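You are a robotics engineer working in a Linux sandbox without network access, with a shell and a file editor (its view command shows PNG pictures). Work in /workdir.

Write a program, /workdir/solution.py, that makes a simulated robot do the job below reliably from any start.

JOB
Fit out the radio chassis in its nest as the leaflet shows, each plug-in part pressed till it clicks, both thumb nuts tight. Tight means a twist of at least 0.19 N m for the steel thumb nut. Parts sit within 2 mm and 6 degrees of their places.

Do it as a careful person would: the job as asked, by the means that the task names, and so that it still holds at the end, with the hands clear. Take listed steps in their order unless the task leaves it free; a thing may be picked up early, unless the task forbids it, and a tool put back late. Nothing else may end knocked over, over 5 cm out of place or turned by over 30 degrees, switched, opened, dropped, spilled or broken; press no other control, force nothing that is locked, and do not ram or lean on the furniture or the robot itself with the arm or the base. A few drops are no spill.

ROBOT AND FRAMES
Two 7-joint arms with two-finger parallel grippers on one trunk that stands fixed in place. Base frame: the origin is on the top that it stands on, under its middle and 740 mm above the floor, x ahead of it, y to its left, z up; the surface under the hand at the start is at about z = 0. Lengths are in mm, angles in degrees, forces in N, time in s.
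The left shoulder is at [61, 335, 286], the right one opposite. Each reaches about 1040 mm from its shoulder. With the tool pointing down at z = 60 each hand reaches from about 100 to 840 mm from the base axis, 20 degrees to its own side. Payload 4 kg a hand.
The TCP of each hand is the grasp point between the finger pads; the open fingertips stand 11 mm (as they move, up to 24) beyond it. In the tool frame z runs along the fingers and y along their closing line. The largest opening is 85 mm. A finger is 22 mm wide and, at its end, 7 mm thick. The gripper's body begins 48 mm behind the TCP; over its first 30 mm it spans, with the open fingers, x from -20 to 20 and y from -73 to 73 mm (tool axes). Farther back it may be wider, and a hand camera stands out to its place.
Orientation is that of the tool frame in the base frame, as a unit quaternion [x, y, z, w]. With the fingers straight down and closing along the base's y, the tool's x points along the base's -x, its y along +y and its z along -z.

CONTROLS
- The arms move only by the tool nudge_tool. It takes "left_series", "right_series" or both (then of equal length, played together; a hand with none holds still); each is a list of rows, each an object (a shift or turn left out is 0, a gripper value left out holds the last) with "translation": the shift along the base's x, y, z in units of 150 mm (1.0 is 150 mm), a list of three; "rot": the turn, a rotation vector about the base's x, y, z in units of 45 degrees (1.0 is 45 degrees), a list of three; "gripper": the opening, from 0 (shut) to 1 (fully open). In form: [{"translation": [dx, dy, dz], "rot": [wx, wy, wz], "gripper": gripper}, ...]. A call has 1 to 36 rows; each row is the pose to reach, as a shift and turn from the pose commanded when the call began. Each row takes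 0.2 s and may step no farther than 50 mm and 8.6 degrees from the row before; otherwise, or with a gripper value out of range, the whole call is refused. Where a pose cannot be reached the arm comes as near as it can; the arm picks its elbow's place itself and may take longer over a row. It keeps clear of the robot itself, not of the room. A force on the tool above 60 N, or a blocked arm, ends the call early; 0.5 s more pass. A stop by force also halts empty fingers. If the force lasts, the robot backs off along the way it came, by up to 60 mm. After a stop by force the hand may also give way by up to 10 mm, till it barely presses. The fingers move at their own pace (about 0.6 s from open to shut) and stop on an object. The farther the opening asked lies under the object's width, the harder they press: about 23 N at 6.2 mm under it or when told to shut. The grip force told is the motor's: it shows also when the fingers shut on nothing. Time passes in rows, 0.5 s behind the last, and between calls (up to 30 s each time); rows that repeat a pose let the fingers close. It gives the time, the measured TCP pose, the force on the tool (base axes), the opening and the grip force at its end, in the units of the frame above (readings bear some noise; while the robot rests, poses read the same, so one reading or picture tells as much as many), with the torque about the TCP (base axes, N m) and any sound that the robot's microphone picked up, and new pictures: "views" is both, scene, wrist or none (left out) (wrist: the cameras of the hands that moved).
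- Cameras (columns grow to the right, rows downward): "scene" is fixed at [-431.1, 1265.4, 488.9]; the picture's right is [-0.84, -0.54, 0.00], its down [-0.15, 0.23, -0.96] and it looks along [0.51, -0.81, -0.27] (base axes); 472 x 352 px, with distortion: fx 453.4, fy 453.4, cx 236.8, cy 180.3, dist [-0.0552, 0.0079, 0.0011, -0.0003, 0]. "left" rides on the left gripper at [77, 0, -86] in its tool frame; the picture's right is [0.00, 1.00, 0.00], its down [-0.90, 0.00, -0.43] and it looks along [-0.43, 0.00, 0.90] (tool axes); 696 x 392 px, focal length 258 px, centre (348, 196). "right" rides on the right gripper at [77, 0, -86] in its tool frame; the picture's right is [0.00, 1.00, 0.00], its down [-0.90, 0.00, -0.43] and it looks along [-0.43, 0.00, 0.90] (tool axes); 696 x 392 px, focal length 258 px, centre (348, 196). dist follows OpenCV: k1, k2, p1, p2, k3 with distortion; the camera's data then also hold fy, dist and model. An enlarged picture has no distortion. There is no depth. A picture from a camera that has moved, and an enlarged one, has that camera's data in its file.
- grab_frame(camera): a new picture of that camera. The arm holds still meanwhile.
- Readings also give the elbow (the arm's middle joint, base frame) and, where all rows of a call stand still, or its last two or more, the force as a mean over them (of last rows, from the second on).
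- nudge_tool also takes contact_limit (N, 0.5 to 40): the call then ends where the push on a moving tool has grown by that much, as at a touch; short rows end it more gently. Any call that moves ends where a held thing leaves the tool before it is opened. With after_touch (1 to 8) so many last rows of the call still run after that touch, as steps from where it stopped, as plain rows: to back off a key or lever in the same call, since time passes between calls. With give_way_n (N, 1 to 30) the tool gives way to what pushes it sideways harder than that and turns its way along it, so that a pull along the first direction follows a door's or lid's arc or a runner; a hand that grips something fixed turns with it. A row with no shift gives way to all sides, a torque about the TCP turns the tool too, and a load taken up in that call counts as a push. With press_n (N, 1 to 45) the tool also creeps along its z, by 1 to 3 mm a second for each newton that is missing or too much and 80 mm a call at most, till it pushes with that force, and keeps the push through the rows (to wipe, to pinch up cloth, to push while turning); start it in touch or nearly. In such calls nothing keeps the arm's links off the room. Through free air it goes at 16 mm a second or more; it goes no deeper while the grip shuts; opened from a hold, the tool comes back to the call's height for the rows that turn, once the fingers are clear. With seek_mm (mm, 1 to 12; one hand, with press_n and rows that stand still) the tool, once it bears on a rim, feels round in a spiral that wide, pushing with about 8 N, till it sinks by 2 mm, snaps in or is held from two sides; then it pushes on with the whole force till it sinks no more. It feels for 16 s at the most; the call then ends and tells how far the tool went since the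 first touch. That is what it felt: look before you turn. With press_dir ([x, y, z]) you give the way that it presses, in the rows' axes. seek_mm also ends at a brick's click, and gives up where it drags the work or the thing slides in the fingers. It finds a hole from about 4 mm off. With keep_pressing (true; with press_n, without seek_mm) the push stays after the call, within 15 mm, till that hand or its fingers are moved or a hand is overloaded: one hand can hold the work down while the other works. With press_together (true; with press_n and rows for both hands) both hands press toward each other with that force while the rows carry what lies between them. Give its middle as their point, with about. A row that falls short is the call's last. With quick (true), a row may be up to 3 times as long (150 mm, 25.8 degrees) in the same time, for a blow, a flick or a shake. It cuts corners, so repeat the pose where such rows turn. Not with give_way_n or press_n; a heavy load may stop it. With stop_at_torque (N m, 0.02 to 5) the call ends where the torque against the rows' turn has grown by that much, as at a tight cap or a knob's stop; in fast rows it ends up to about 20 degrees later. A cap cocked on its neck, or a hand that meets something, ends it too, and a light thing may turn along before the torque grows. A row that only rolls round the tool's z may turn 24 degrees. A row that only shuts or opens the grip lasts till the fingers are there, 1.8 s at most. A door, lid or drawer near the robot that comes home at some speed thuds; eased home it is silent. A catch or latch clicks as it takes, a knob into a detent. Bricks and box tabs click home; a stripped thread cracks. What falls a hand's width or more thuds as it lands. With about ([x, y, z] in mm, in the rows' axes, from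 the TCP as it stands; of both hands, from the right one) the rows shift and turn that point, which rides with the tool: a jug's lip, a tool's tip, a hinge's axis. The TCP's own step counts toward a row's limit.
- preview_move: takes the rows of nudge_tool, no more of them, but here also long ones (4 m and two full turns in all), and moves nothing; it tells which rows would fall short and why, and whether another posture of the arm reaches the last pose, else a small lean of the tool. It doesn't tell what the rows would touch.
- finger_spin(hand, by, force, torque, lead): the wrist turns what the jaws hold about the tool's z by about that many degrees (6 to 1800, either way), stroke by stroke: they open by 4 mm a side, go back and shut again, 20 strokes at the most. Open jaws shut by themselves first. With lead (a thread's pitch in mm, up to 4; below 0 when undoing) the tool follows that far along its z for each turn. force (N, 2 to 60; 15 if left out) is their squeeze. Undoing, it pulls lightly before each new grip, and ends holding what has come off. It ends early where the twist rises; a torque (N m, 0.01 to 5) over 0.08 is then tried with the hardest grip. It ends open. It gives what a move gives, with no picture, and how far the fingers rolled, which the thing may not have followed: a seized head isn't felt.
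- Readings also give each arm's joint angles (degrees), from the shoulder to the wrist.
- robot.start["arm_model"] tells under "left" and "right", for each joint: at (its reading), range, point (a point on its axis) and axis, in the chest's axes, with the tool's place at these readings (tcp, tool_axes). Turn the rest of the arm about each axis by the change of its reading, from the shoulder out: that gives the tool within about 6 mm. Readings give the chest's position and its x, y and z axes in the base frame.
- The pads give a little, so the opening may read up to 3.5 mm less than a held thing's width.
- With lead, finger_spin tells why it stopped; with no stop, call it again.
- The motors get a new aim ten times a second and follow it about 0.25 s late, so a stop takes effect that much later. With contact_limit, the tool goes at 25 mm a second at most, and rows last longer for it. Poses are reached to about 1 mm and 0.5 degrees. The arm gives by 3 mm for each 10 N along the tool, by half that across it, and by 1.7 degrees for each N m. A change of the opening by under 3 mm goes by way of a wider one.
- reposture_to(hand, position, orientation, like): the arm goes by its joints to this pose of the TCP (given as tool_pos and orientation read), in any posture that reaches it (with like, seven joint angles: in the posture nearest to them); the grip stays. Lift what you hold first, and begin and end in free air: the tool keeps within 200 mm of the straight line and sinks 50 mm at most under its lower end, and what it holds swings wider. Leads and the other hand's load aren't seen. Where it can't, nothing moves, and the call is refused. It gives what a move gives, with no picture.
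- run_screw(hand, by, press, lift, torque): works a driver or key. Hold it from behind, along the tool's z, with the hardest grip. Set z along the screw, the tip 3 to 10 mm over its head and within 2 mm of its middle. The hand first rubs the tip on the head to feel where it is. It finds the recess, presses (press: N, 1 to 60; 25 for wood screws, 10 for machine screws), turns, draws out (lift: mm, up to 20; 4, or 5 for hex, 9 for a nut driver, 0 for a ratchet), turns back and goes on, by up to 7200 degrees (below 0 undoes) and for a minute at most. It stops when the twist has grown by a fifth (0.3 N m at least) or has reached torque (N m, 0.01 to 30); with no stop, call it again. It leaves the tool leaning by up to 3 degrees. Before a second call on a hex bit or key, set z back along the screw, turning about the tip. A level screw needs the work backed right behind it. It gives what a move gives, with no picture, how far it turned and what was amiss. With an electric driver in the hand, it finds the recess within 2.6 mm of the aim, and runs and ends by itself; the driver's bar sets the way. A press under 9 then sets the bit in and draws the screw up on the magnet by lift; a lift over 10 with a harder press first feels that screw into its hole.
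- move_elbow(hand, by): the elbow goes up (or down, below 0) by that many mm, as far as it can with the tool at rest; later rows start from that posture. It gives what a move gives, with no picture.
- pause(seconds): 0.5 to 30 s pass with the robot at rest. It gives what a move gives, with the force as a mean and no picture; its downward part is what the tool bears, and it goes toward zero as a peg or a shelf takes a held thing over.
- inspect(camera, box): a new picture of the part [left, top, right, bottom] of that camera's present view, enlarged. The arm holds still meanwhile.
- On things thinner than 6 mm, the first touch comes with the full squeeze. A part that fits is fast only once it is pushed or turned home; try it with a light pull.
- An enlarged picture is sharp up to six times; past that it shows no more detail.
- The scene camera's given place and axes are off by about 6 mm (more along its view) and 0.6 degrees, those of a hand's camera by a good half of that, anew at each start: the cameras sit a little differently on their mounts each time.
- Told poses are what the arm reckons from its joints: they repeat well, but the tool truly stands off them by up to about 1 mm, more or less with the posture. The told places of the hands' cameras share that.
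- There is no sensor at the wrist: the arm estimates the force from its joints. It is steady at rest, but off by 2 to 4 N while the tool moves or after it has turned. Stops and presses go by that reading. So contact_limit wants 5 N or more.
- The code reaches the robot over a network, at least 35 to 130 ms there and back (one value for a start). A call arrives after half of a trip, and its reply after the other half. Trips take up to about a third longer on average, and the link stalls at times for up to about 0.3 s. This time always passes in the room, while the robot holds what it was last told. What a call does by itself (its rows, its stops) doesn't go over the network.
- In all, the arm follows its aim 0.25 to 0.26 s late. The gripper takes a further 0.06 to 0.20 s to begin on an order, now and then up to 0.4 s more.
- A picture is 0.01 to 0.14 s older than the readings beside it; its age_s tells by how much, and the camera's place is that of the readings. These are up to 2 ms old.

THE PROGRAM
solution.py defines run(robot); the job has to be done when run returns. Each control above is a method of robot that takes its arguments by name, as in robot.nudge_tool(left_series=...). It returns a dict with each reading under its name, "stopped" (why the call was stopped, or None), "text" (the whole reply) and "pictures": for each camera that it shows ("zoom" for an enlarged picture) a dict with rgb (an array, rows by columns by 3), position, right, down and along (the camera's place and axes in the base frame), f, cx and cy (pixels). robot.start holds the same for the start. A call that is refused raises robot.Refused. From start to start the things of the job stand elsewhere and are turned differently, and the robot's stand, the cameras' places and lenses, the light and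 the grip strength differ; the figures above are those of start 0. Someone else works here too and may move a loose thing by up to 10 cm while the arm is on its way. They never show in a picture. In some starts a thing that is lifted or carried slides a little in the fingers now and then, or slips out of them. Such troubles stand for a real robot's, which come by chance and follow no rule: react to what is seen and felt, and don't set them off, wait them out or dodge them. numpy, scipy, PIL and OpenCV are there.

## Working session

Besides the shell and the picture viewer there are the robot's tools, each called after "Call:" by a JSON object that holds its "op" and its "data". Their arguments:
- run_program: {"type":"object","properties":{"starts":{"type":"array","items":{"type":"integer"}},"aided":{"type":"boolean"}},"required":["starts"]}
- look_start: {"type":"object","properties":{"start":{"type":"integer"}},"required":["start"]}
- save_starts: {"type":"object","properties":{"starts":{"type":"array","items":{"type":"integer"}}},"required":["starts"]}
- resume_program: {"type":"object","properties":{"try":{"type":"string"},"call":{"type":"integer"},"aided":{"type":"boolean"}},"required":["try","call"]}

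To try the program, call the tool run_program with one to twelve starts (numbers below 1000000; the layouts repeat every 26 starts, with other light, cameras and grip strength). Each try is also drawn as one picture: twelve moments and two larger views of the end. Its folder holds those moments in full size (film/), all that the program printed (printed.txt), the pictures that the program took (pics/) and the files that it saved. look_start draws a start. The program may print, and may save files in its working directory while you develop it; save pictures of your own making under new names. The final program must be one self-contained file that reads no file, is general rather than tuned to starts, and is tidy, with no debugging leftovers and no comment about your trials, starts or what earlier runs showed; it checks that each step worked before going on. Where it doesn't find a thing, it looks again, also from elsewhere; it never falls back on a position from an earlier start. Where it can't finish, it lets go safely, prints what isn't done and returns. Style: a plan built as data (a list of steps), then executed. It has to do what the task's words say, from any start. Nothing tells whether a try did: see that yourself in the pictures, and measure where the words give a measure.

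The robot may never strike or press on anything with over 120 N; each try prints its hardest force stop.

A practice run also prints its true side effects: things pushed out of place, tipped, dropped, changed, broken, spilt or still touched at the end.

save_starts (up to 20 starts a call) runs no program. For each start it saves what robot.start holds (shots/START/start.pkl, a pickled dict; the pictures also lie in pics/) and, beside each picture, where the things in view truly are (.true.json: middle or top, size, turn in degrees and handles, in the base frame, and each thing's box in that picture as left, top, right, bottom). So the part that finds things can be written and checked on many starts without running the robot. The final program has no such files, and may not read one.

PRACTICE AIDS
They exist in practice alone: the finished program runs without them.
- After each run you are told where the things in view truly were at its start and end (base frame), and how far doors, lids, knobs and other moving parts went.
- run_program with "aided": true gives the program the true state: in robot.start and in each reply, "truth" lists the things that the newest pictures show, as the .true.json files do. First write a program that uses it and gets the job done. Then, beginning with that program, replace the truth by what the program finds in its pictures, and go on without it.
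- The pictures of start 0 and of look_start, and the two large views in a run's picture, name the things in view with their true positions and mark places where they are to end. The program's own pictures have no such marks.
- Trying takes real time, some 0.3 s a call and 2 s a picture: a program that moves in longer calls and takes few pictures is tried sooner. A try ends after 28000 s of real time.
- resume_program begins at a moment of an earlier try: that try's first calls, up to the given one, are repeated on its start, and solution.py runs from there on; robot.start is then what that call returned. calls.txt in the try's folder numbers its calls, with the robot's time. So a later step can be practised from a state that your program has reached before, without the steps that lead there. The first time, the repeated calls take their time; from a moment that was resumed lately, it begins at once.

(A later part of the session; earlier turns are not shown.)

```bash
cd /workdir && cat src/i_cell.py src/h_arm.py
```

```text
# ---------------------------------------------------------------- both arms in the room: moving and looking

SURVEY_HEIGHT = 340.0
POSSIBLE, LIKELY, SURE = 0.3, 0.42, 0.6     # scores for how well a thing shows in a picture


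class Cell:
    """The robot in its room: brings the arms about safely and keeps track of where things are."""

    def __init__(self, robot):
        self.arms = {side: Arm(robot, side) for side in SHOULDER}
        self.shunned = []           # the stations that have led to trouble
        self.disturbed = set()      # the kinds of which a thing may have fallen over
        self.mistaken = []          # the kinds and places that a closer look has ruled out
        self.last_place = None      # where a thing was last lost
        views = [self.start_view(name, picture) for name, picture in robot.start["pictures"].items()]
        bench = true_up(views, BENCH, find_bench(views))
        self.room = Room(bench, true_up(views, LEAFLET, find_leaflet(views, bench)))
        grid = [(x, y, 0) for x in range(-380, 381, 20) for y in range(-580, 581, 20)]
        cells = apply(bench, grid)
        near = np.min([np.linalg.norm((cells - shoulder)[:, :2], axis=1) for shoulder in SHOULDER.values()], 0) < 850
        self.cells = cells[near & (Space(self.room.uprights()).distance(cells + 10 * Z) > 0)]
        self.seen_bare = np.zeros(len(self.cells), bool)
        self.outlooks = [(side, pose, self.covered_from(pose)) for side, pose in self.outlook_poses()
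                         if joints_for(side, pose) is not None]
        self.wide_views = []

    def start_view(self, name, picture):
        view = View(picture)
        if name in self.arms:
            self.arms[name].hide_fingers(view)
        self.hide_robot(view, name)
        bench = bench_tint(view)
        if name in self.arms:
            self.arms[name].bench = bench
        return view.compare(bench)

    def hide_robot(self, view, camera):
        for side, arm in self.arms.items():
            for solid in ball_solids(arm.balls()[:ARM_BALLS if side == camera else None]):
                view.hide(solid.points(), 8)
        for solid in TRUNK:
            view.hide(np.maximum(solid.points(), [-np.inf, -np.inf, 0]), 5)

    def other(self, arm):
        return next(other for other in self.arms.values() if other is not arm)

    # moving

    def travel(self, station):
        """Brings an arm to the first pose of a station; if the robot refuses, by other ways with more room."""
        arm = self.arms[station.side]
        for berth, margin in ((50, 15), (100, 25), (200, 30)):
            try:
                self.follow(arm, self.clear_way(arm, station, berth, margin)[:-1])
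                arm.swing(station.poses[0], station.joints[0])
                return arm
            except Blocked as trouble:
                note("travel trouble", berth, trouble)  # dev
                if arm.stopped or berth == 200:
                    raise

    @contextlib.contextmanager
    def working_at(self, station):
        """Travels to a station, and shuns it from then on if the arm is blocked on the way or there."""
        try:
            yield self.travel(station)
        except Blocked:
            self.shunned.append(station)
            raise

    def clear_way(self, arm, station, berth, margin):
        """Postures that lead to a station, after the other arm has made that much room."""
        other, solids = self.other(arm), self.room.solids(without=arm.load)
        way = route(arm, station.joints[0], Space(solids), margin)
        if way is not None:
            track = np.vstack([sweep(a, b)[::2] for a, b in zip([arm.joints, *way], way)] + [station.joints])
            self.give_way(other, body_balls(arm.side, track, arm.carrying()).reshape(-1, 4), berth)
            way = route(arm, station.joints[0], Space(solids + ball_solids(other.balls(), 10)), margin)
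        if way is None:
            raise Blocked("there is no free way for the arm")
        return way

    @staticmethod
    def follow(arm, way):
        for joints in way:
            arm.swing(links(arm.side, joints)[2][0], joints)

    def give_way(self, arm, needed, berth):
        """Takes an idle arm to a posture on its own side, that far or more from some balls, unless it is there already."""
        hand = arm.carrying()

        def room_left(joints):
            balls = body_balls(arm.side, joints, hand)[0]
            return (cdist(balls[:, :3], needed[:, :3]) - balls[:, 3:] - needed[:, 3]).min()

        def worth(joints):
            tool = links(arm.side, joints)[2][0, :3, 3]
            aside = min(500, np.linalg.norm((tool - self.room.bench[:3, 3])[:2])) + 0.3 * tool[2]
            return min(berth + 40, room_left(joints)) + 0.1 * aside - 0.1 * np.abs(joints - arm.joints).max()

        now = room_left(arm.joints)
        if now > berth:
            return
        space = Space(self.room.solids() + ball_solids(self.other(arm).balls(), 10))
        places = [joints for joints in waypoints(arm.side, {np.clip(arm.joints[6], -100, 100)})
                  if -125 < joints[0] < 50 and links(arm.side, joints)[2][0, 2, 3] > 200 and room_left(joints) > now + 8
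                  and space.clearance(body_balls(arm.side, joints, hand)).min() > 15]
        for joints in sorted(places, key=worth, reverse=True)[:4]:
            way = route(arm, joints, space)
            if way is not None:
                return self.follow(arm, way)

    # looking

    def look(self, arm, points=None, without=None):
        """A view in which the robot, the leaflet and the known things but one are marked as of no use."""
        view = arm.picture(points)
        self.hide_robot(view, arm.side)
        view.compare(arm.bench)
        if points is None and arm.pose[2, 3] > 250:
            self.wide_views.append(copy.deepcopy(view))
            self.room.bench = true_up(self.wide_views, BENCH, self.room.bench)
            self.room.leaflet = true_up(self.wide_views, LEAFLET, self.room.leaflet)
        view.hide(apply(self.room.leaflet, np.vstack([LEAFLET_SHEET, LEAFLET_SHEET[:2] * [1, -1, 0]])), 4)
        for thing in self.room.things:
            if thing is not without:
                self.hide_thing(view, thing)
        if without and not without.fitted:
            view.hidden[view.cover(apply(without.pose, without.kind.outer()), 3) > 0] = 0
            arm.hide_fingers(view)
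        return view

    @staticmethod
    def hide_thing(view, thing):
        for block in thing.kind.blocks + (((0, 0, 166, 136, 0, 9),) if thing.kind is BOARD else ()):
            view.hide(block_solid(thing.pose, *block).points(), 3)

    @staticmethod
    def outlook_poses():
        for side, azimuth, reach, roll in itertools.product(SHOULDER, range(-120, 121, 20), (260, 380, 500, 610), (0, 80, -80, 160, -160)):
            yield side, upright_tool(side, *apply(at(*SHOULDER[side][:2], SURVEY_HEIGHT, azimuth), reach * X), roll)

    def covered_from(self, pose):
        """Which cells of the bench the camera would show well from a tool pose."""
        camera = pose @ CAMERA
        local = apply(inverse(camera), self.cells)
        pixels = PICTURE / 2 + FOCAL_LENGTH * local[:, :2] / np.maximum(local[:, 2:], 1)
        covered = ((pixels > 25) & (pixels < [670, 220])).all(1) & steep(camera[:3, 3], self.cells)
        covered[covered] = Space(self.room.uprights()).in_sight(camera[:3, 3], self.cells[covered] + 20 * Z)
        return covered

    def missing(self, kinds):
        """Those of a list of kinds, which may repeat, that are not among the known things."""
        known = [thing.kind for thing in self.room.things]
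        return [kind for kind in dict.fromkeys(kinds) if known.count(kind) < kinds.count(kind)]

    def loose(self, kind=None):
        return [thing for thing in self.room.things if not thing.fitted and kind in (None, thing.kind)]

    def lose(self, thing):
        """Forgets where a thing is."""
        self.room.things.remove(thing)
        self.disturbed.add(thing.kind)
        self.last_place = thing.pose[:3, 3]

    def ups_of(self, kind):
        return kind.ups if kind in self.disturbed else (Z,)

    def locate(self, kind):
        """The loose things of a kind, looked for and examined as far as needed; if one is missing, all is looked over anew."""
        anew = False
        for _ in range(8):
            if not self.survey([part for part in PARTS if part is kind], self.last_place) and not anew:
                anew, self.mistaken = True, []
                self.room.things = [thing for thing in self.room.things if thing.fitted]
                self.survey(PARTS)
            if all([self.examine(thing) for thing in self.loose(kind) if thing.certainty < SURE]):
                break
        if not self.loose(kind):
            raise Failure(f"the {kind.name} is nowhere to be seen")
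        return self.loose(kind)

    def survey(self, kinds, around=None, spread=150.0):
        """Looks over the bench, first round a place if one is given; tells whether things of all these kinds are then known."""
        interest = np.ones(len(self.cells))
        if around is not None:
            interest = 0.01 + np.exp(-0.5 * (np.linalg.norm((self.cells - around)[:, :2], axis=1) / spread) ** 2)
        outlooks = list(self.outlooks)
        for _ in range(14):
            if not self.missing(kinds):
                break
            station, covered = self.best_outlook(outlooks, interest)
            try:
                arm = self.travel(station)
            except Trouble:
                continue
            arm.rest()
            interest *= np.where(self.scan(arm), 0.01, np.where(covered, 0.4, 1))
        return not self.missing(kinds)

    def best_outlook(self, outlooks, interest):
        """Takes the most telling outlook that can be reached off the list."""
        def worth(outlook):
            side, pose, covered = outlook
            return interest[covered].sum() / (1 + np.abs(joints_for(side, pose) - self.arms[side].joints).max() / 400)

        space = Space(self.room.solids())
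        outlooks.sort(key=worth)
        while outlooks:
            side, pose, covered = outlooks.pop()
            station = station_for(side, [pose], hand_balls(self.arms[side].opening), space)
            if station and station.cost < 8:
                return station, covered
        raise Trouble("there is no place left to look from")

    def sought(self):
        """The kinds that an unknown patch may be: at first the chassis, then those that are not all fitted."""
        fitted = [thing.kind for thing in self.room.things if thing.fitted]
        return [kind for kind in dict.fromkeys(PARTS) if fitted.count(kind) < PARTS.count(kind)] if fitted else self.missing([CHASSIS])

    def scan(self, arm):
        """Looks closely at each unknown patch in view; gives the cells that are then accounted for."""
        view = self.look(arm)
        within, unclear = bench_layer(view, self.room.bench), np.zeros_like(view.hidden)
        while (blob := next(iter(blobs(view, within & (unclear == 0))), None)) is not None:
            pixels = np.argwhere(blob)[:, ::-1]
            whole = ((pixels > 3) & (pixels < PICTURE - 4)).all()
            thing = None
            if whole and steep(view.eye, view.on_plane(pixels.mean(0), 0), 50) and any(could_be(view, kind, pixels) for kind in self.sought()):
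                thing = self.identify(arm, view, blob)
            if thing and self.admit(thing):
                self.hide_thing(view, thing)
            else:
                unclear |= cv2.dilate(blob.astype(np.uint8), np.ones((3, 3)))
        pixels = view.project(self.cells)
        plain = cv2.erode((within & view.bare & (view.hidden == 0)).astype(np.uint8), np.ones((9, 9)))
        bare = view.shows(pixels) & (view.read(plain, pixels) > 0)
        self.seen_bare |= bare
        note("scan", [kind.name[:8] for kind in self.missing(PARTS)])  # dev
        return (Space(self.room.solids()[3:]).distance(self.cells + 5 * Z) < 0) | bare & steep(view.eye, self.cells)

    def identify(self, arm, view, blob):
        """The thing that a patch shows in an enlarged picture, or None."""
        pixels = np.argwhere(blob)[:, ::-1]
        room = 14 * view.scale(view.on_plane(pixels.mean(0), 0))
        close = self.look(arm, view.on_plane(corners(pixels.min(0) - room, pixels.max(0) + room), 0))
        layer = view.read(cv2.dilate(blob.astype(np.uint8), np.ones((5, 5))), view.project(close.on_plane(close.pixels(), 0))) > 0
        results = [(*recognise(close, kind, layer, up), kind) for kind in self.sought() for up in self.ups_of(kind)]
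        results = [(score * shown(close, kind, pose) ** 3, pose, kind) for score, pose, kind in results if score and not any(
            kind is other and np.linalg.norm(kind.middle(pose) - place) < 15 for other, place in self.mistaken)]
        score, pose, kind = best_of(results + [(0.0, None, None)])
        note("identify", view.on_plane(pixels.mean(0), 10), [(k.name[:8], round(s, 2)) for s, _, k in sorted(results, key=lambda r: -r[0])[:4] if s > 0.02])  # dev
        keep("blob", (close, layer, [(s, p, k.name) for s, p, k in results]))  # dev
        if kind in self.disturbed:
            return Thing(kind, pose, min(score, 0.9 * SURE)) if score > POSSIBLE else None
        return Thing(kind, pose, score) if score > LIKELY else None

    def admit(self, thing):
        """Adds a thing to the room; if there would be too many of its kind, it has to outdo the least certain one."""
        if not self.missing([CHASSIS, *PARTS]).count(thing.kind):
            rival = min(self.loose(thing.kind), key=lambda other: other.certainty)
            if rival.certainty >= thing.certainty:
                return False
            self.room.things.remove(rival)
        self.room.things.append(thing)
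        return True

    def views_round(self, arm, thing, height):
        """Close views of a thing from four sides, as far as the arm gets there, with the tool at about that height."""
        views, space, sight = [], Space(self.room.solids()), Space(self.room.uprights())
        middle, steps = thing.kind.middle(thing.pose), np.linspace(-0.35, 0.35, 5) * height
        shifts = sorted(itertools.product(steps, steps, (height, height + 50)), key=np.linalg.norm)
        leans = [pose_of(turn=lean * at(yaw=yaw)[:3, 0]) for lean in (15, 30) for yaw in range(0, 360, 45)]
        options = [(np.eye(4), shift) for shift in shifts] + [(lean, shift) for lean in leans for shift in shifts[:3]]
        for roll in sorted((-135, -45, 45, 135), reverse=bool(arm.joints[6] > 0)):
            poses = (at(*middle) @ lean @ shifted(upright_tool(arm.side, *middle * [1, 1, 0] + shift, roll) @ at(-10), -middle)
                     for lean, shift in options)
            stations = (station_for(arm.side, [pose], hand_balls(85), space) for pose in poses
                        if sight.in_sight((pose @ CAMERA)[:3, 3], middle[None]).all())
            station = next((station for station in stations if station and station.cost < 10), None)
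            if station:
                with contextlib.suppress(Trouble):
                    self.travel(station).grip(85)
                    views.append(self.look(arm, apply(thing.pose, thing.kind.outer(8)), without=thing))
        return views

    def examine(self, thing):
        """Makes sure of what a thing is and which way up it lies; forgets it if it is something else."""
        kind, middle, views = thing.kind, thing.kind.middle(thing.pose), []
        if len(kind.ups) > 1:
            for arm in sorted(self.arms.values(), key=lambda arm: abs(gap(thing.pose, at(*SHOULDER[arm.side]))[0] - 500)):
                views += self.views_round(arm, thing, 75) if len(views) < 3 else []
        quality, pose = study(views, kind, middle, self.ups_of(kind)) if views else (1.0, thing.pose)
        note("examine", kind.name, len(views), "views", quality, pose is not None and (kind.up_at(pose), kind.middle(pose)), "was", kind.up_at(thing.pose), middle)  # dev
        keep("study", (views, kind.name, thing.pose, pose))  # dev
        if quality < 0.4:
            self.room.things.remove(thing)
            self.mistaken.append((kind, middle))
            return False
        thing.pose, thing.certainty = pose, 1.0
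        return True

    def calibrate(self, arm, chassis):
        """Finds how the camera sits on the hand, and the chassis's exact place, from views of it from all round."""
        views = self.views_round(arm, chassis, 170)
        if len(views) < 3:
            raise Trouble("the chassis cannot be seen from enough sides")

        def fit_from(start):
            def place(x, view):
                return view.pose @ inverse(view.told @ pose_of(start + x[3:6], x[6:9])) @ chassis.pose @ at(x[0], x[1], 0, x[2])

            x, quality = fit(views, CHASSIS.shape, place, (10, 10, 3, 4, 4, 6, 0.5, 0.5, 0.5), (16, 12, 8, 8, 6, 4, 3, 2, 1.5, 1, 0.6, 0.4))
            note("calibrate", start, x, quality)  # dev
            return quality, pose_of(start + x[3:6], x[6:9]), chassis.pose @ at(x[0], x[1], 0, x[2])

        quality, mount, pose = best_of(fit_from(z * Z) for z in (0, -6, 6))
        if quality < 0.65:
            raise Trouble("the chassis does not show clearly")
        for view in views:
            view.pose = view.told @ mount
        arm.mount, self.wide_views = mount, []
        chassis.pose = arm.chassis = max((pose, pose @ at(yaw=180)), key=lambda pose: redness(views, apply(pose, RED_PIN)))
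        note("chassis", chassis.pose[:3, 3], yaw_of(chassis.pose), [redness(views, apply(p, RED_PIN)) for p in (pose, pose @ at(yaw=180))])  # dev


# ---------------------------------------------------------------- one arm

class Arm:
    """An arm with its gripper and camera. Its poses are given as its camera sees the room."""

    def __init__(self, robot, side):
        self.robot, self.side = robot, side
        self.mount = np.eye(4)      # how the camera sits off its told place
        self.offsets = []           # the tool's place by the camera's data less its reading
        self.bench = None           # the bench's tint in this camera
        self.chassis = None         # where this arm finds the chassis
        self.sounds = []
        self.refused = []           # the last moves by the joints that the robot would not make
        self.short = False          # whether the last shift went beyond the arm's reach
        self.load = None            # the thing in the fingers,
        self.held = None            # its pose in the tool frame,
        self.least_opening = 0.0    # and the opening under which it is gone
        self.read(robot.start)
        self.aim = self.reading

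    def read(self, reply):
        self.reading = pose_of(reply[f"{self.side}_tool_pos"])
        self.reading[:3, :3] = Rotation.from_quat(reply[f"{self.side}_orientation"]).as_matrix()
        self.joints = np.array(reply[f"{self.side}_joint angles"], float)
        self.opening = reply[f"{self.side}_grip_width"]
        self.stopped = reply["stopped"]
        self.sounds += re.findall(r"snap|click|pop|thud", " ".join(re.findall(r"heard:.*", reply["text"])))

    def call(self, control, **arguments):
        try:
            reply = getattr(self.robot, control)(**arguments)
        except self.robot.Refused as refusal:
            raise Blocked(f"the robot refused a move: {refusal}") from None
        self.read(reply)
        return reply

    @property
    def bias(self):
        return np.mean(self.offsets[-6:], 0) if self.offsets else np.zeros(3)

    @property
    def pose(self):
        return shifted(self.reading, self.bias)

    @property
    def commanded(self):
        return shifted(self.aim, self.bias)

    @property
    def dropped(self):
        return self.load is not None and self.opening < self.least_opening

    @property
    def clicked(self):
        """Whether a part has been heard to latch, and not to come loose since."""
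        return [sound for sound in self.sounds if sound != "thud"][-1:] in (["snap"], ["click"])

    def arrived(self, goal, aimed):
        """Whether the tool has come to its goal, at which the robot may still be aimed; raises if the load is gone."""
        def near():
            distance, angle = gap(self.reading, goal)
            return distance < 2.5 and angle < 2.5

        stopped = self.stopped
        if "left the tool" in (stopped or "") or not stopped and not near():
            self.rest()
        self.aim, self.stopped = goal if not stopped and (aimed or near()) else self.reading, stopped
        if self.dropped:
            raise Trouble(f"the {self.load.kind.name} slipped out of the fingers")
        return not stopped and near()

    def swing(self, pose, joints):
        """Goes to a pose by the joints."""
        goal = shifted(pose, -self.bias)
        try:
            self.call("reposture_to", hand=self.side, position=goal[:3, 3].tolist(),
                      orientation=Rotation.from_matrix(goal[:3, :3]).as_quat().tolist(), like=joints.tolist())
        except Blocked:
            self.refused = self.refused[-7:] + [np.array([self.joints, joints])]
            raise
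        if not self.arrived(goal, False) and (self.stopped or not self.shift(pose, 25)):
            raise Blocked(f"the arm did not reach its posture: {self.stopped}")

    def shift(self, pose, step, opening=None, **limits):
        """Goes straight to a pose, in rows of that length; tells whether it got there."""
        goal = shifted(pose, -self.bias)
        way, turn = goal[:3, 3] - self.aim[:3, 3], turn_of(goal @ inverse(self.aim))
        count = int(np.clip(np.ceil(max(np.linalg.norm(way) / step, np.linalg.norm(turn) / 6)), 1, 35))
        rows = [{"translation": (way * share / 150).tolist(), "rot": (turn * share / 45).tolist()}
                for share in [*np.arange(1, count + 1) / count, 1]]
        if opening is not None:
            rows[0]["gripper"] = opening / 85
        reply = self.call("nudge_tool", **{f"{self.side}_series": rows}, **limits)
        self.short = "out of reach" in reply["text"]
        return self.arrived(goal, not self.short)

    def move(self, pose, step=25.0):
        if not self.shift(pose, step) and (self.stopped or not self.shift(pose, step)):
            raise Blocked(f"the hand did not reach its place: {self.stopped}")

    def rise(self, height):
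        """Goes straight up by that much, or as far as it can."""
        pose = shifted(self.commanded, height * Z)
        if not self.shift(pose, 25):
            self.shift(pose, 25)

    def push(self, pose, force, step):
        """Goes straight down to a pose till it meets that force; tells whether it met anything."""
        if self.shift(pose, step, contact_limit=force):
            return False
        if self.stopped:
            self.aim = shifted(pose, [-self.bias[0], -self.bias[1], self.reading[2, 3] - pose[2, 3]])
        elif self.short:
            raise Blocked("the hand cannot go down far enough")
        return True

    def feel(self, pose, force, step):
        """Like push, but a stop counts only when it comes twice at one height."""
        height = np.inf
        while self.push(pose, force, step):
            if self.reading[2, 3] > height - 0.8:
                return True
            height = self.reading[2, 3]
        return False

    def grip(self, opening):
        self.call("nudge_tool", **{f"{self.side}_series": [{"gripper": opening / 85}] * 3})

    def rest(self):
        self.call("pause", seconds=0.5)

    def picture(self, points=None):
        """A view from the camera, enlarged to some points if they are given, with the fingers marked."""
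        if points is None:
            picture = self.robot.grab_frame(camera=self.side)["pictures"][self.side]
        else:
            local = apply(inverse(self.pose @ CAMERA @ self.mount), points)
            pixels = (PICTURE / 2 + FOCAL_LENGTH * local[:, :2] / np.maximum(local[:, 2:], 10)).clip(0, PICTURE)
            box = np.r_[np.minimum(pixels.min(0), PICTURE - 16), np.maximum(pixels.max(0), pixels.min(0) + 16).clip(0, PICTURE)]
            picture = self.robot.inspect(camera=self.side, box=box.tolist())["pictures"]["zoom"]
        view = View(picture, self.mount)
        self.offsets.append((view.told @ inverse(CAMERA))[:3, 3] - self.reading[:3, 3])
        self.hide_fingers(view)
        return view

    def hide_fingers(self, view):
        tool, tip, half = view.told @ inverse(CAMERA), fingertip(self.opening), self.opening / 2
        for s in (1, -1):
            view.hide(apply(tool, corners((-11.5, s * (half + 0.5), tip - 40), (11.5, s * (half + 9), tip))), 0.5)
            view.hide(apply(tool, corners((-20, s * (half - 3), tip - 75), (20, s * (half + 32), tip - 38))), 1)
            view.hide(apply(tool, corners((-20, 0, -90), (20, s * (half + 25), -46))), 1)

    def balls(self):
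        return body_balls(self.side, self.joints, hand_balls(self.opening))[0]

    def carrying(self):
        """The hand with its load, as balls in the tool frame."""
        hand = hand_balls(self.opening)
        if not self.load:
            return hand
        length, width, _ = self.load.kind.size
        foot = [(x, y, 4) for x in np.linspace(-length / 2, length / 2, 2 + length // 20)
                for y in np.linspace(-width / 2, width / 2, 2 + width // 20)]
        return np.vstack([hand, np.c_[apply(self.held, foot), np.full(len(foot), 4)]])
```

```bash
cd /workdir && cat src/g_sight.py src/f_ways.py
```

```text
# ---------------------------------------------------------------- finding things in pictures

def bench_tint(view):
    """The commonest warm colour on the surface in front of the robot."""
    places = view.on_plane(view.pixels()[::3, ::3], 0)
    tints = tint_of(view.soft[::3, ::3])[(abs(places[..., 0] - 280) < 280) & (abs(places[..., 1]) < 620)]
    tints = tints[(tints[:, 2] > 4.2) & (abs(tints[:, 1] + 0.33) < 0.23) & (abs(tints[:, 0] - 0.11) < 0.19)]
    if not len(tints):
        raise Trouble("the bench is not in view")
    groups = [np.linalg.norm(tints[:, :2] - tint[:2], axis=1) < 0.045 for tint in tints[::1 + len(tints) // 200]]
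    return np.median(tints[max(groups, key=np.sum)], 0)


def bench_evidence(view, points):
    """1 where a point shows as bare bench, -1 where it shows as something else, 0 where it does not show."""
    pixels = view.project(points)
    return np.where(view.shows(pixels) & ((points - view.eye) @ view.pose[:3, 2] > 50), view.read(view.bare, pixels) * 2 - 1, 0)


def find_bench(views):
    """The bench's pose: the rectangle of its size that holds the most of its colour."""
    line = np.arange(-1100, 1101, 10.0)
    grid = np.stack(np.meshgrid(line + 250, line, [0.0], indexing="ij"), -1)[:, :, 0]
    evidence = np.array([bench_evidence(view, grid) for view in views])
    bare = cv2.morphologyEx((evidence.max(0) > 0).astype(np.uint8), cv2.MORPH_OPEN, np.ones((3, 3)))
    worth = np.where(bare, 1, -0.5 * evidence.any(0)).astype(np.float32)
    found = []
    for yaw in np.arange(-80, 80.1, 0.5):
        turned = cv2.warpAffine(worth, cv2.getRotationMatrix2D((110, 110), -yaw, 1), worth.shape)
        sums = cv2.boxFilter(turned, -1, (BENCH_SIZE[::-1] // 10 + 1).astype(int), normalize=False, borderType=cv2.BORDER_CONSTANT)
        found.append((sums.max(), yaw, *line[list(np.unravel_index(sums.argmax(), sums.shape))]))
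    _, yaw, x, y = max(found)
    return at(250, 0, 0, yaw) @ at(x, y)


def on_bench(bench, points, inset=0.0):
    return (np.abs(apply(inverse(bench), points)[..., :2]) < BENCH_SIZE / 2 - inset).all(-1)


def leaflet_shape():
    shape, face = Shape(8.0), unit((0, -264, 135))
    for a, b in zip(LEAFLET_SHEET, np.roll(LEAFLET_SHEET, 1, 0)):
        shape.line(a, b, face, unit((a + b) / 2 - LEAFLET_SHEET.mean(0)), -1)
    return shape


LEAFLET, BENCH = leaflet_shape(), Shape(16.0).rect(0, 0, *BENCH_SIZE, 0, 1)


def find_leaflet(views, bench):
    """The leaflet's pose: where a sheet that faces the robot has bare bench just outside its edges alone."""
    edge, out = LEAFLET.rows[::2, :3], LEAFLET.rows[::2, 9:12]
    rings = np.stack([np.maximum(edge + 12 * out, [-999, -999, 0]) - 6 * Y, edge - 8 * out, edge - 30 * out])
    guesses = [bench @ at(*guess) for guess in itertools.product(range(180, 321, 8), range(-300, 301, 10), [0], range(-108, -71, 3))]
    points = np.array([apply(guess, rings) for guess in guesses])
    score = sum((bench_evidence(view, points) > 0).sum(2) @ [1, -1, -1] for view in views)
    return guesses[score.argmax()]


def true_up(views, shape, pose):
    """The pose of the bench or the leaflet, fitted to the borders of the bare bench."""
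    return refine([view.silhouette() for view in views], shape, pose, (10, 10, 0.01, 0.01, 0.01, 2), (24, 16, 10, 6))[0]


WHITE = (-0.07, 0.18)


def resemblance(tints, kind):
    """How like a kind's colour each tint is, from 0 to 1; glare weakens a colour but keeps its hue."""
    red, blue = np.subtract(kind.tint[:2], WHITE)
    strength = np.hypot(red, blue)
    axes = at(yaw=np.degrees(np.arctan2(blue, red)))[:3, :3] / [0.085 + 0.28 * strength, 0.075 + 0.08 * strength, 0.42]
    return np.exp(-0.5 * (((tints - np.float32(kind.tint)) @ np.float32(axes)) ** 2).sum(-1))


def top_points(kind, pose):
    """Points spread over the upper face of a thing."""
    x, y, length, width, low, high = max(kind.blocks, key=lambda block: block[2] * block[3])
    half = np.array([length, width, high - low]) / 2
    up = np.abs(pose[2, :3]).argmax()
    lines = [np.linspace(-0.7, 0.7, 9) * half[k] if k != up else [np.sign(pose[2, k]) * half[k]] for k in range(3)]
    return apply(pose @ at(x, y, (low + high) / 2), list(itertools.product(*lines)))


def filled(view, kind, pose):
    """The share of a thing's top that shows in its colour; 0 if too little of it shows."""
    pixels = view.project(top_points(kind, pose))
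    pixels = pixels[view.shows(pixels)]
    return ((resemblance(view.read(view.tints, pixels), kind) > 0.1) & ~view.read(view.bare, pixels)).mean() if len(pixels) > 40 else 0.0


def apartness(view, kind, pose):
    """From 0 to 1, how bare a narrow ring round a thing is; more of its own colour there counts most against it."""
    points = apply(pose, kind.hull)
    ring = (view.cover(points, 5) > view.cover(points, 2)) & (view.hidden == 0)
    if not ring.any():
        return 0.0
    odd = ~view.bare[ring]
    return (1 - 0.6 * odd.mean()) * (1 - (odd & (resemblance(view.tints[ring], kind) > 0.3)).mean()) ** 3


def shown(view, kind, pose):
    return view.shows(view.outline(kind.shape_at(pose), pose)[1]).mean()


def settle(views, kind, pose, reach):
    """The exact pose of a thing that rests near a guess, and how well its edges fit there."""
    reaches = [r for r in (8, 5, 3, 2, 1.4, 1, 0.6, 0.4) if 0.8 / views[0].scale(pose[:3, 3]) <= r <= reach] or [reach]
    if kind is BOARD:
        return refine(views, kind.shape, pose, (5, 5, 6, 4, 4, 3), reaches)

    def place(x, _=None):
        return shifted(swung(pose, kind.middle(pose), x[2]), (x[0], x[1], 0))

    slack = (4, 4, 0.01 if kind.round and tilt_of(pose) < 10 else min(8, 400 / kind.size[0]))
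    x, quality = fit(views, kind.shape_at(pose), place, slack, reaches)
    return place(x), quality


def judge(view, kind, guess, reach):
    """The (score, pose) for a thing near a guess: by its edges, its colour, and how well it shows."""
    pose, quality = settle([view], kind, guess, reach)
    return quality * np.sqrt(filled(view, kind, pose)) * min(1, shown(view, kind, pose) / 0.9) ** 2 * apartness(view, kind, pose), pose


def could_be(view, kind, pixels):
    """Those of a patch's pixels that have a kind's colour, if the patch may well hold such a thing; or None."""
    length, width, height = kind.size
    alike = pixels[resemblance(view.read(view.tints, pixels), kind) > 0.15]
    area = view.scale(view.on_plane(pixels.mean(0), 0)) ** -2
    fits = len(alike) * area > 0.1 * length * width and len(pixels) * area < 12 * (length + height) * (width + height)
    return alike.tolist() if fits else None


def recognise(view, kind, blob, up=Z):
    """The best (score, pose) for a thing with that direction up within a patch, given as a layer of the picture."""
    pixels = np.argwhere(blob & ~view.bare & (view.hidden == 0))[:, ::-1]
    alike = len(pixels) and could_be(view, kind, pixels)
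    if not alike:
        return 0.0, None
    rest = kind.resting(up)
    *sides, height = np.ptp(apply(rest, kind.hull), axis=0)
    places = view.on_plane(alike[::3], 0.8 * height)
    middle = np.median(places, 0)
    step = np.clip(max(sides) / 40, 1.5, 4)
    radius = np.clip(np.percentile(np.linalg.norm(places - middle, axis=1), 95) - max(sides) / 4, 7 * step, 12 * step)
    yaws = [0] if kind.period(up) == 30 else np.arange(0, kind.period(up), min(10, np.degrees(2.5 * step / max(sides))))
    guesses = [at(*middle[:2], 6 if kind is BOARD else 0, yaw) @ rest for yaw in yaws]
    return best_of(judge(view, kind, guess, 2 * step) for _, guess in search(view, kind.shape_at(rest), guesses, radius, step)[:4])


def best_of(results):
    return max(results, key=lambda result: result[0])


def find_again(view, kind, pose):
    """The (score, pose) for a thing that should be at about that pose; of its like turns, the nearest."""
    up = kind.up_at(pose)
    results = [recognise(view, kind, view.cover(apply(pose, kind.hull), 12) > 0, up)]
    for reach in (2, 5):
        near, quality = settle([view], kind, pose, reach)
        results += [judge(view, kind, pose, reach), (0.7 * quality ** 2 * shown(view, kind, near), near)]
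    score, found = best_of(results)
    if kind.period(up) == 30:
        return score, shifted(pose, (found - pose)[:3, 3])
    likes = [swung(found, kind.middle(found), turn) for turn in range(0, 360, kind.period(up))]
    return score, min(likes, key=lambda like: gap(like, pose)[1])


def markedness(views, kind, pose):
    """How much more a box's faces depart from their own colour where its marks should be than elsewhere."""
    half, marked, plain = np.array(kind.size) / 2, [], []
    for view, axis, side in itertools.product(views, range(3), (1, -1)):
        lines = [np.arange(1.6 - h, h - 1.5, 0.6) if k != axis else [side * h] for k, h in enumerate(half)]
        points = np.array(list(itertools.product(*lines))) + half * Z
        pixels = view.project(apply(pose, points))
        if side * pose[:3, axis] @ unit(view.eye - apply(pose, points.mean(0))) > 0.2 and view.shows(pixels).all():
            tints = view.read(view.tints, pixels)
            departure = np.linalg.norm(tints - np.median(tints, 0), axis=1)
            inside = Space([block_solid(np.eye(4), *mark) for mark in kind.marks]).distance(points) < 0
            marked += list(departure[inside])
            plain += list(departure[~inside])
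    return np.mean(marked) - np.mean(plain) if marked else None


def study(views, kind, near, ups):
    """The (quality, pose) for a thing near a point that views from several sides agree on."""
    region = near + corners(-np.ones(3), np.ones(3)) * (max(kind.size) / 2 + 4)
    found = [recognise(view, kind, view.cover(region, 0) > 0, up) for view in views for up in ups]
    fits = [settle(views, kind, pose, 3)[::-1] for score, pose in found if score > 0.15]
    quality, pose = best_of(fits + [(0.0, None)])
    if pose is None or len(ups) == 1 or not kind.marks:
        return quality, pose
    frame = at(*kind.middle(pose)[:2], 0, yaw_of(pose @ inverse(kind.resting(kind.up_at(pose)))))
    likes = [settle(views, kind, frame @ at(yaw=turn) @ kind.resting(up), 2)[::-1]
             for up in ups for turn in range(0, kind.symmetry if abs(up[2]) else 360, 90)]
    likes = [like for like in likes if like[0] > quality - 0.15]
    note("likes", [(kind.up_at(p), round(q, 2), markedness(views, kind, p)) for q, p in likes])  # dev

    def credit(like):
        marks = markedness(views, kind, like[1])
        return 0.5 * like[0] + 0.02 * is_upright(like[1]) + (0.04 if marks is None else marks)

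    return max(likes, key=credit)


def bench_layer(view, bench):
    """The part of the picture that lies within the bench's edges."""
    bare = view.bare & (view.hidden == 0) & on_bench(bench, view.on_plane(view.pixels(), 0), -10)
    bare = cv2.morphologyEx(bare.astype(np.uint8), cv2.MORPH_OPEN, np.ones((5, 5)))
    layer = np.zeros_like(bare)
    if bare.any():
        cv2.fillConvexPoly(layer, cv2.convexHull(cv2.findNonZero(bare)), 1)
    return cv2.erode(layer, np.ones((5, 5))) > 0


def blobs(view, within):
    """Layers for the patches that are not bare bench, the largest first."""
    odd = cv2.morphologyEx((within & ~view.bare & (view.hidden == 0)).astype(np.uint8), cv2.MORPH_OPEN, np.ones((2, 2)))
    count, labels, stats, middles = cv2.connectedComponentsWithStats(cv2.morphologyEx(odd, cv2.MORPH_CLOSE, np.ones((3, 3))))
    areas = {k: stats[k, cv2.CC_STAT_AREA] / view.scale(view.on_plane(middles[k], 10)) ** 2 for k in range(1, count)}
    return [labels == k for k in sorted(areas, key=areas.get, reverse=True) if areas[k] > 60]


def steep(eye, points, angle=42):
    """Whether points are seen from no farther off the vertical than that."""
    return np.linalg.norm((points - eye)[..., :2], axis=-1) < eye[2] * np.tan(np.radians(angle))


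def redness(views, point):
    """How red the pictures are round a point."""
    spots = point + np.array(list(itertools.product((-1.5, 0, 1.5), repeat=3)))
    return sum(view.read(view.tints, view.project(spots))[:, 0].max() for view in views if view.shows(view.project(point)))


# ---------------------------------------------------------------- postures and ways between them

CARRY_HEIGHT = 95.0     # a carried thing's foot stays this high, well over the studs
LOOK_BACK = 75.0        # the tool stands this far back from a thing to look at it


@dataclass(eq=False)
class Station:
    """Tool poses that an arm takes in turn, the first reached by its joints, with one swing of the elbow."""
    side: str
    poses: list
    joints: np.ndarray
    hand: np.ndarray
    cost: float


def station_for(side, poses, hand, space):
    """The most comfortable station for these poses, or None."""
    best = None
    for swivel in (0, 20, -20, 40, -40, 60, -60):
        if best and best.cost <= 0.15 * abs(swivel):
            break
        joints = [joints_for(side, pose, swivel) for pose in poses]
        if any(row is None for row in joints):
            continue
        joints = np.array(joints)
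        balls = body_balls(side, joints, hand)
        clear = space.clearance(balls).min(0)
        if clear[ARM_BALLS:].min() < 0:
            return None
        if clear.min() >= 0:
            crowded = np.maximum(0, 1 - clear / np.clip(balls[0, :, 3], 3, 25)) ** 2 * np.clip(balls[0, :, 3] / 2, 1, 10)
            strained = np.maximum(0, 1 - np.minimum(joints - JOINT_LOW, JOINT_HIGH - joints).min(0) / 15) ** 2
            cost = crowded.sum() + 8 * strained.sum() + 0.15 * abs(swivel)
            if not best or cost < best.cost:
                best = Station(side, poses, joints, hand, cost)
    return best


def waypoints(side, rolls):
    """Postures over the bench, to pass through or to wait in."""
    places = (180, 230), (270, 140), (300, 210), (480, 140), (480, 210), (260, 400), (480, 400)
    found = []
    for azimuth, (reach, z) in itertools.product(range(-165, 166, 15), places):
        joints = joints_for(side, upright_tool(side, *apply(at(*SHOULDER[side][:2], z, azimuth), reach * X)))
        found += [np.r_[joints[:6], roll] for roll in rolls if joints is not None]
    return found


def sweep(start, end):
    """The joint angles along a move."""
    return np.linspace(start, end, 3 + int(np.abs(end - start)[:6].max() / 2.5 + abs(end[6] - start[6]) / 10))


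def route(arm, goal, space, margin=15):
    """Postures that lead an arm to the goal by plain joint moves, all clear of the space and low with a load; or None."""
    side, start, hand = arm.side, arm.joints, arm.carrying()
    nodes = [start, goal] + waypoints(side, {start[6], goal[6], 0.0})
    for tool, up in itertools.product(links(side, [start, goal])[2], (60, 140, 260)):
        nodes += [joints for joints in [joints_for(side, shifted(tool, up * Z))] if joints is not None]
    clear = space.clearance(body_balls(side, nodes, hand))
    needed = np.minimum(margin, clear[:2].min(0) - 3)
    lowest = min(links(side, [start, goal])[2][:, 2, 3].min(), CARRY_HEIGHT + 30) - 12

    def free(a, b):
        joints = sweep(a, b)
        track = links(side, joints)[2][:, :3, 3]
        return (np.linalg.norm(track - np.linspace(track[0], track[-1], len(track)), axis=1).max() < 170
                and track[:, 2].min() > max(track[[0, -1], 2].min() - 35, lowest)
                and not any(np.abs(move - [a, b]).max() < 20 for move in arm.refused)
                and all((space.clearance(body_balls(side, rows, hand)) >= needed).all() for rows in (joints[::-4], joints)))

    def way_through(postures):
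        heights = links(side, postures)[2][:, 2, 3]
        return shortest_way(postures, free, np.abs(heights - 140) if arm.load else np.maximum(0, 200 - heights))

    nodes = np.array(nodes)[(clear >= needed).all(1)]
    way = way_through(nodes)
    if way is None and (found := explore(nodes, free)):
        way = way_through(np.vstack([nodes[:2], found]))
    return way


def shortest_way(nodes, free, tolls):
    """The way from the first of some postures to the second, through any of the others at a toll; or None."""
    lengths = np.abs(nodes[:, None] - nodes[None])
    lengths = lengths.max(2) + 0.3 * lengths[..., :6].sum(2) + (30 + tolls) * (1 - np.eye(len(nodes)))
    queue, reached = [(0.0, 0.0, (0,))], set()
    for _ in range(4000):
        if not queue:
            break
        _, length, path = heapq.heappop(queue)
        if path[-1] in reached or len(path) > 1 and not free(*nodes[list(path[-2:])]):
            continue
        if path[-1] == 1:
            return nodes[list(path[1:])]
        reached.add(path[-1])
        for k in set(range(len(nodes))) - reached:
            heapq.heappush(queue, (length + lengths[path[-1], k] + lengths[k, 1], length + lengths[path[-1], k], path + (k,)))
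    return None


def explore(nodes, free):
    """Grows random trees from the first two of some postures toward the others; gives a chain that joins them, or None."""
    chance, trees = np.random.default_rng(0), ([[nodes[0]]], [[nodes[1]]])

    def grow(tree, target):
        chain = tree[np.abs(np.array([chain[-1] for chain in tree]) - target).dot([1, 1, 1, 1, 0.5, 0.5, 0.2]).argmin()]
        for joints in np.linspace(chain[-1], target, 2 + int(np.abs(target - chain[-1]).max() / 15))[1:]:
            if not free(chain[-1], joints):
                return None
            chain = chain + [joints]
            tree.append(chain)
        return chain

    for _ in range(1500):
        small, large = sorted(trees, key=len)
        middle = nodes[chance.integers(len(nodes))] if chance.random() < 0.5 else small[chance.integers(len(small))][-1]
        count = len(small)
        grow(small, np.clip(middle + chance.normal(0, 30, 7), JOINT_LOW + 3, JOINT_HIGH - 3))
        if len(small) > count and (chain := grow(large, small[-1][-1])):
            return chain + small[-1]
    return None


def travel_price(start, end):
    return 0.02 * np.abs(start - end).max()


# ---------------------------------------------------------------- grasps and transfers

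@dataclass(eq=False)
class Grasp:
    """The tool's pose in a thing's frame, the thing's width between the fingers, and which way up it is put down."""
    pose: np.ndarray
    width: float
    up: np.ndarray
    price: float = 0.0


def grasp_from_above(kind, turn, pitch, lowest):
    """The grasp on an upright thing, turned about its axis and pitched about the fingers' closing line."""
    x, y, length, width, _, high = kind.blocks[-1]
    width = length if turn % 180 else width
    tips = max(kind.tips, lowest + 1.5 + 11 * abs(np.sin(np.radians(pitch))))
    middle = (high - tips) / 2
    pose = at(x, y, tips + middle * np.cos(np.radians(pitch)), turn) @ DOWN @ pose_of(turn=pitch * Y)
    return Grasp(pose @ at(z=middle - fingertip(width)), width, Z, 0.2 * abs(pitch) + 0.005 * pitch ** 2)


def grasp_across(kind, closing, approach, ups):
    """The grasp along a direction in the thing that gets most hold, while the fingertips clear the bench in two rests."""
    x, y, length, width, low, high = kind.blocks[-1]
    middle, across = np.array([x, y, (low + high) / 2]), np.cross(closing, approach)
    half = np.array([length, 3 if kind.round else width, high - low]) / 2
    face = np.array(list(itertools.product(*[[0] if closing[k] else np.linspace(-h, h, 21) for k, h in enumerate(half)])))
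    tips = np.array([a * across + b * approach for a in np.arange(-14, 14.1) for b in np.arange(-14, 16.1, 0.5)])
    clear = np.all([(middle + tips + end * across) @ up >= (kind.hull @ up).min() + 1.3 for end in (11, -11) for up in ups], 0)
    beside, behind = (face @ across)[None] - (tips @ across)[:, None], (tips @ approach)[:, None] - (face @ approach)[None]
    hold = clear * ((abs(beside) < 11) & (behind > 0) & (behind < 20)).mean(1) - 0.002 * np.linalg.norm(tips, axis=1)
    width, pose = 2 * half @ abs(closing), pose_of(middle + tips[hold.argmax()])
    pose[:3, :3] = np.stack([across, closing, approach], 1)
    return Grasp(pose @ at(z=-fingertip(width)), width, ups[1], 1 / max(0.001, hold.max()))


def shifting_grasps(kind, up):
    """Grasps for putting a thing down elsewhere, the same way up."""
    pitches = (0, 10, -10, 20, -20, 30, -30, 40, -40, 50, -50)
    if up[2] == 1:
        turns = range(0, 360, 180 if kind.size[0] > 60 else min(90, kind.symmetry))
        return [grasp_from_above(kind, turn, pitch, kind.rim if kind.size[0] > 60 else 0.5) for pitch in pitches for turn in turns]
    closings = [s * axis for axis in ((X,) if kind.round else (X, Y, Z)) for s in (1, -1) if axis @ up == 0]
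    grasps = [grasp_across(kind, closing, apply(pose_of(turn=pitch * closing), -up), (up, up)) for closing in closings for pitch in pitches[:7]]
    return [replace(grasp, price=grasp.price + 0.3 * tilt_of(kind.resting(up) @ grasp.pose)) for grasp in grasps]


def righting_grasps(kind, up):
    """Grasps for turning a fallen thing upright, or from its head onto its side; the camera must stay off the bench."""
    after = Y if up[2] == -1 else Z
    axis, angle, grasps = unit(np.cross(up, after)), np.degrees(np.arccos(up @ after)), []
    for share, side in itertools.product((0.3, 0.4, 0.5, 0.6, 0.7), (1, -1)):
        grasp = grasp_across(kind, side * axis, apply(pose_of(turn=share * angle * axis), -up), (up, after))
        camera_up = [grasp.pose[:3, 0] @ way for way in (up, after)]
        if min(camera_up) > -0.72:
            grasps.append(replace(grasp, price=grasp.price + 20 * abs(share - 0.55) + 12 * (camera_up[0] < 0)))
    return grasps


@dataclass(eq=False)
class Transfer:
    """How one arm takes a thing and brings it to a goal: its place in the chassis if final, else one on the bench."""
    cost: float
    thing: Thing = None
    start: np.ndarray = None
    grasp: Grasp = None
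    take: Station = None
    goal: np.ndarray = None
    leave: Station = None
    final: bool = False


IMPOSSIBLE = Transfer(np.inf)


def cheapest(transfers):
    return min([IMPOSSIBLE, *transfers], key=lambda transfer: transfer.cost)


class Planner:
    """Chooses the arm, the grasp and the postures for moving one thing."""

    def __init__(self, room, thing, shunned, postures):
        self.thing, self.kind, self.shunned, self.postures = thing, thing.kind, shunned, postures
        self.space, self.sight = Space(room.solids(without=thing)), Space(room.uprights()[-2:])
        self.fittings = []

    def station(self, side, poses, opening):
        station = station_for(side, poses, hand_balls(opening), self.space)
        if station:
            station.cost += sum(25 * np.exp(-(np.abs(other.joints[0] - station.joints[0]).max() / 20) ** 2)
                                for other in self.shunned if other.side == side)
        return station

    def taking(self, side, pose, grasp):
        """The station for a take: the poses to look from, to pause in, to grip in and to lift to."""
        tool = pose @ grasp.pose
        look = tool @ at(z=-LOOK_BACK)
        if self.sight.in_sight((look @ CAMERA)[:3, 3], apply(pose, self.kind.outer()[1::2] * [0.5, 0.5, 1])).all():
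            lifted = shifted(look, (CARRY_HEIGHT + tool[2, 3] - look[2, 3]) * Z)
            station = self.station(side, [look, shifted(tool, 22 * Z), tool, lifted], grasp.width + 12)
            if station:
                station.cost += travel_price(self.postures[side], station.joints[0])
            return station

    def leaving(self, side, goal, grasp, spinning=False):
        """The station for putting down: the pose over the goal and the one at it."""
        tool = goal @ grasp.pose
        station = self.station(side, [shifted(tool, max(35, CARRY_HEIGHT - goal[2, 3]) * Z), tool], grasp.width + 6)
        if station and spinning:
            joints = [np.r_[station.joints[1, :6], roll] for roll in range(-180, 180, 15)]
            station.cost += 3 * max(0, 10 - self.space.clearance(body_balls(side, joints, station.hand[:5]))[:, ARM_BALLS:].min())
        return station

    def plan(self, goal, spinning, spots):
        """The best next transfer toward the goal, if need be by way of one of some free spots on the bench."""
        kind, pose = self.kind, self.thing.pose
        for pitch, side in itertools.product((0,) if spinning else (0, 8, -8, 16, -16, 24, -24), SHOULDER):
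            grasps = {turn: grasp_from_above(kind, turn, pitch, kind.rim) for turn in range(0, 360, min(180, kind.symmetry))}
            leaves = {turn: self.leaving(side, goal, grasp, spinning) for turn, grasp in grasps.items()}
            if any(leaves.values()):
                self.fittings.append((0.4 * abs(pitch) + 0.04 * pitch ** 2, side, goal, grasps, leaves))
        if not self.fittings:
            return IMPOSSIBLE
        up = kind.up_at(pose)
        best = self.next_lift(pose) if is_upright(pose) else self.way_round(righting_grasps(kind, up), spots, np.inf)
        if best.cost > (30 if best.final else 90):
            shifts = [replace(grasp, price=grasp.price + 20) for grasp in shifting_grasps(kind, up)]
            best = cheapest([best, self.way_round(shifts, spots, best.cost - 5)])
        return best

    def way_round(self, grasps, spots, worth):
        """A transfer to the bench that begins with either arm's easiest lift, if that costs less than it is worth."""
        lifts = sorted((self.easiest_lift(self.thing.pose, grasps, [side]) for side in SHOULDER), key=lambda lift: lift.cost)
        transfers = (self.via_bench(lift, spots) for lift in lifts if lift.cost < worth)
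        return next((transfer for transfer in transfers if transfer.take), IMPOSSIBLE)

    def next_lift(self, pose):
        """The lift that rights the thing at that pose, or the transfer that fits it if it is upright."""
        if not is_upright(pose):
            return self.easiest_lift(pose, righting_grasps(self.kind, self.kind.up_at(pose)), SHOULDER)
        best = IMPOSSIBLE
        for price, side, goal, grasps, leaves in self.fittings:
            takes = {turn: self.taking(side, pose, grasp) for turn, grasp in grasps.items() if price < best.cost}
            for a, b in itertools.product(takes, leaves):
                if takes[a] and leaves[b] and (b - a) % self.kind.symmetry == 0:
                    cost = price + takes[a].cost + leaves[b].cost + travel_price(takes[a].joints[-1], leaves[b].joints[0])
                    best = cheapest([best, Transfer(cost, self.thing, pose, grasps[a], takes[a], goal @ at(yaw=b - a), leaves[b], True)])
        return best

    def easiest_lift(self, pose, grasps, sides):
        best = IMPOSSIBLE
        likes = [pose @ at(yaw=turn) for turn in range(0, 360, self.kind.symmetry)] if pose[2, 2] < -0.9 else [pose]
        for grasp, side, like in itertools.product(sorted(grasps, key=lambda grasp: grasp.price), sides, likes):
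            take = grasp.price < best.cost and self.taking(side, like, grasp)
            if take:
                best = cheapest([best, Transfer(grasp.price + take.cost, self.thing, like, grasp, take)])
        return best

    def via_bench(self, lift, spots):
        """Ends a lift at the spot and turn from which the thing is easiest to take on."""
        best = IMPOSSIBLE
        for spot, yaw in itertools.product(spots, range(0, 360, 45)):
            rest = at(*spot[:2], 0, yaw) @ self.kind.resting(lift.grasp.up)
            leave = lift.cost < best.cost - 15 and self.leaving(lift.take.side, rest, lift.grasp)
            if leave and lift.cost + leave.cost < best.cost - 15:
                cost = lift.cost + leave.cost + travel_price(lift.take.joints[-1], leave.joints[0]) + self.next_lift(rest).cost
                best = cheapest([best, replace(lift, cost=cost, goal=rest, leave=leave)])
        return best
```

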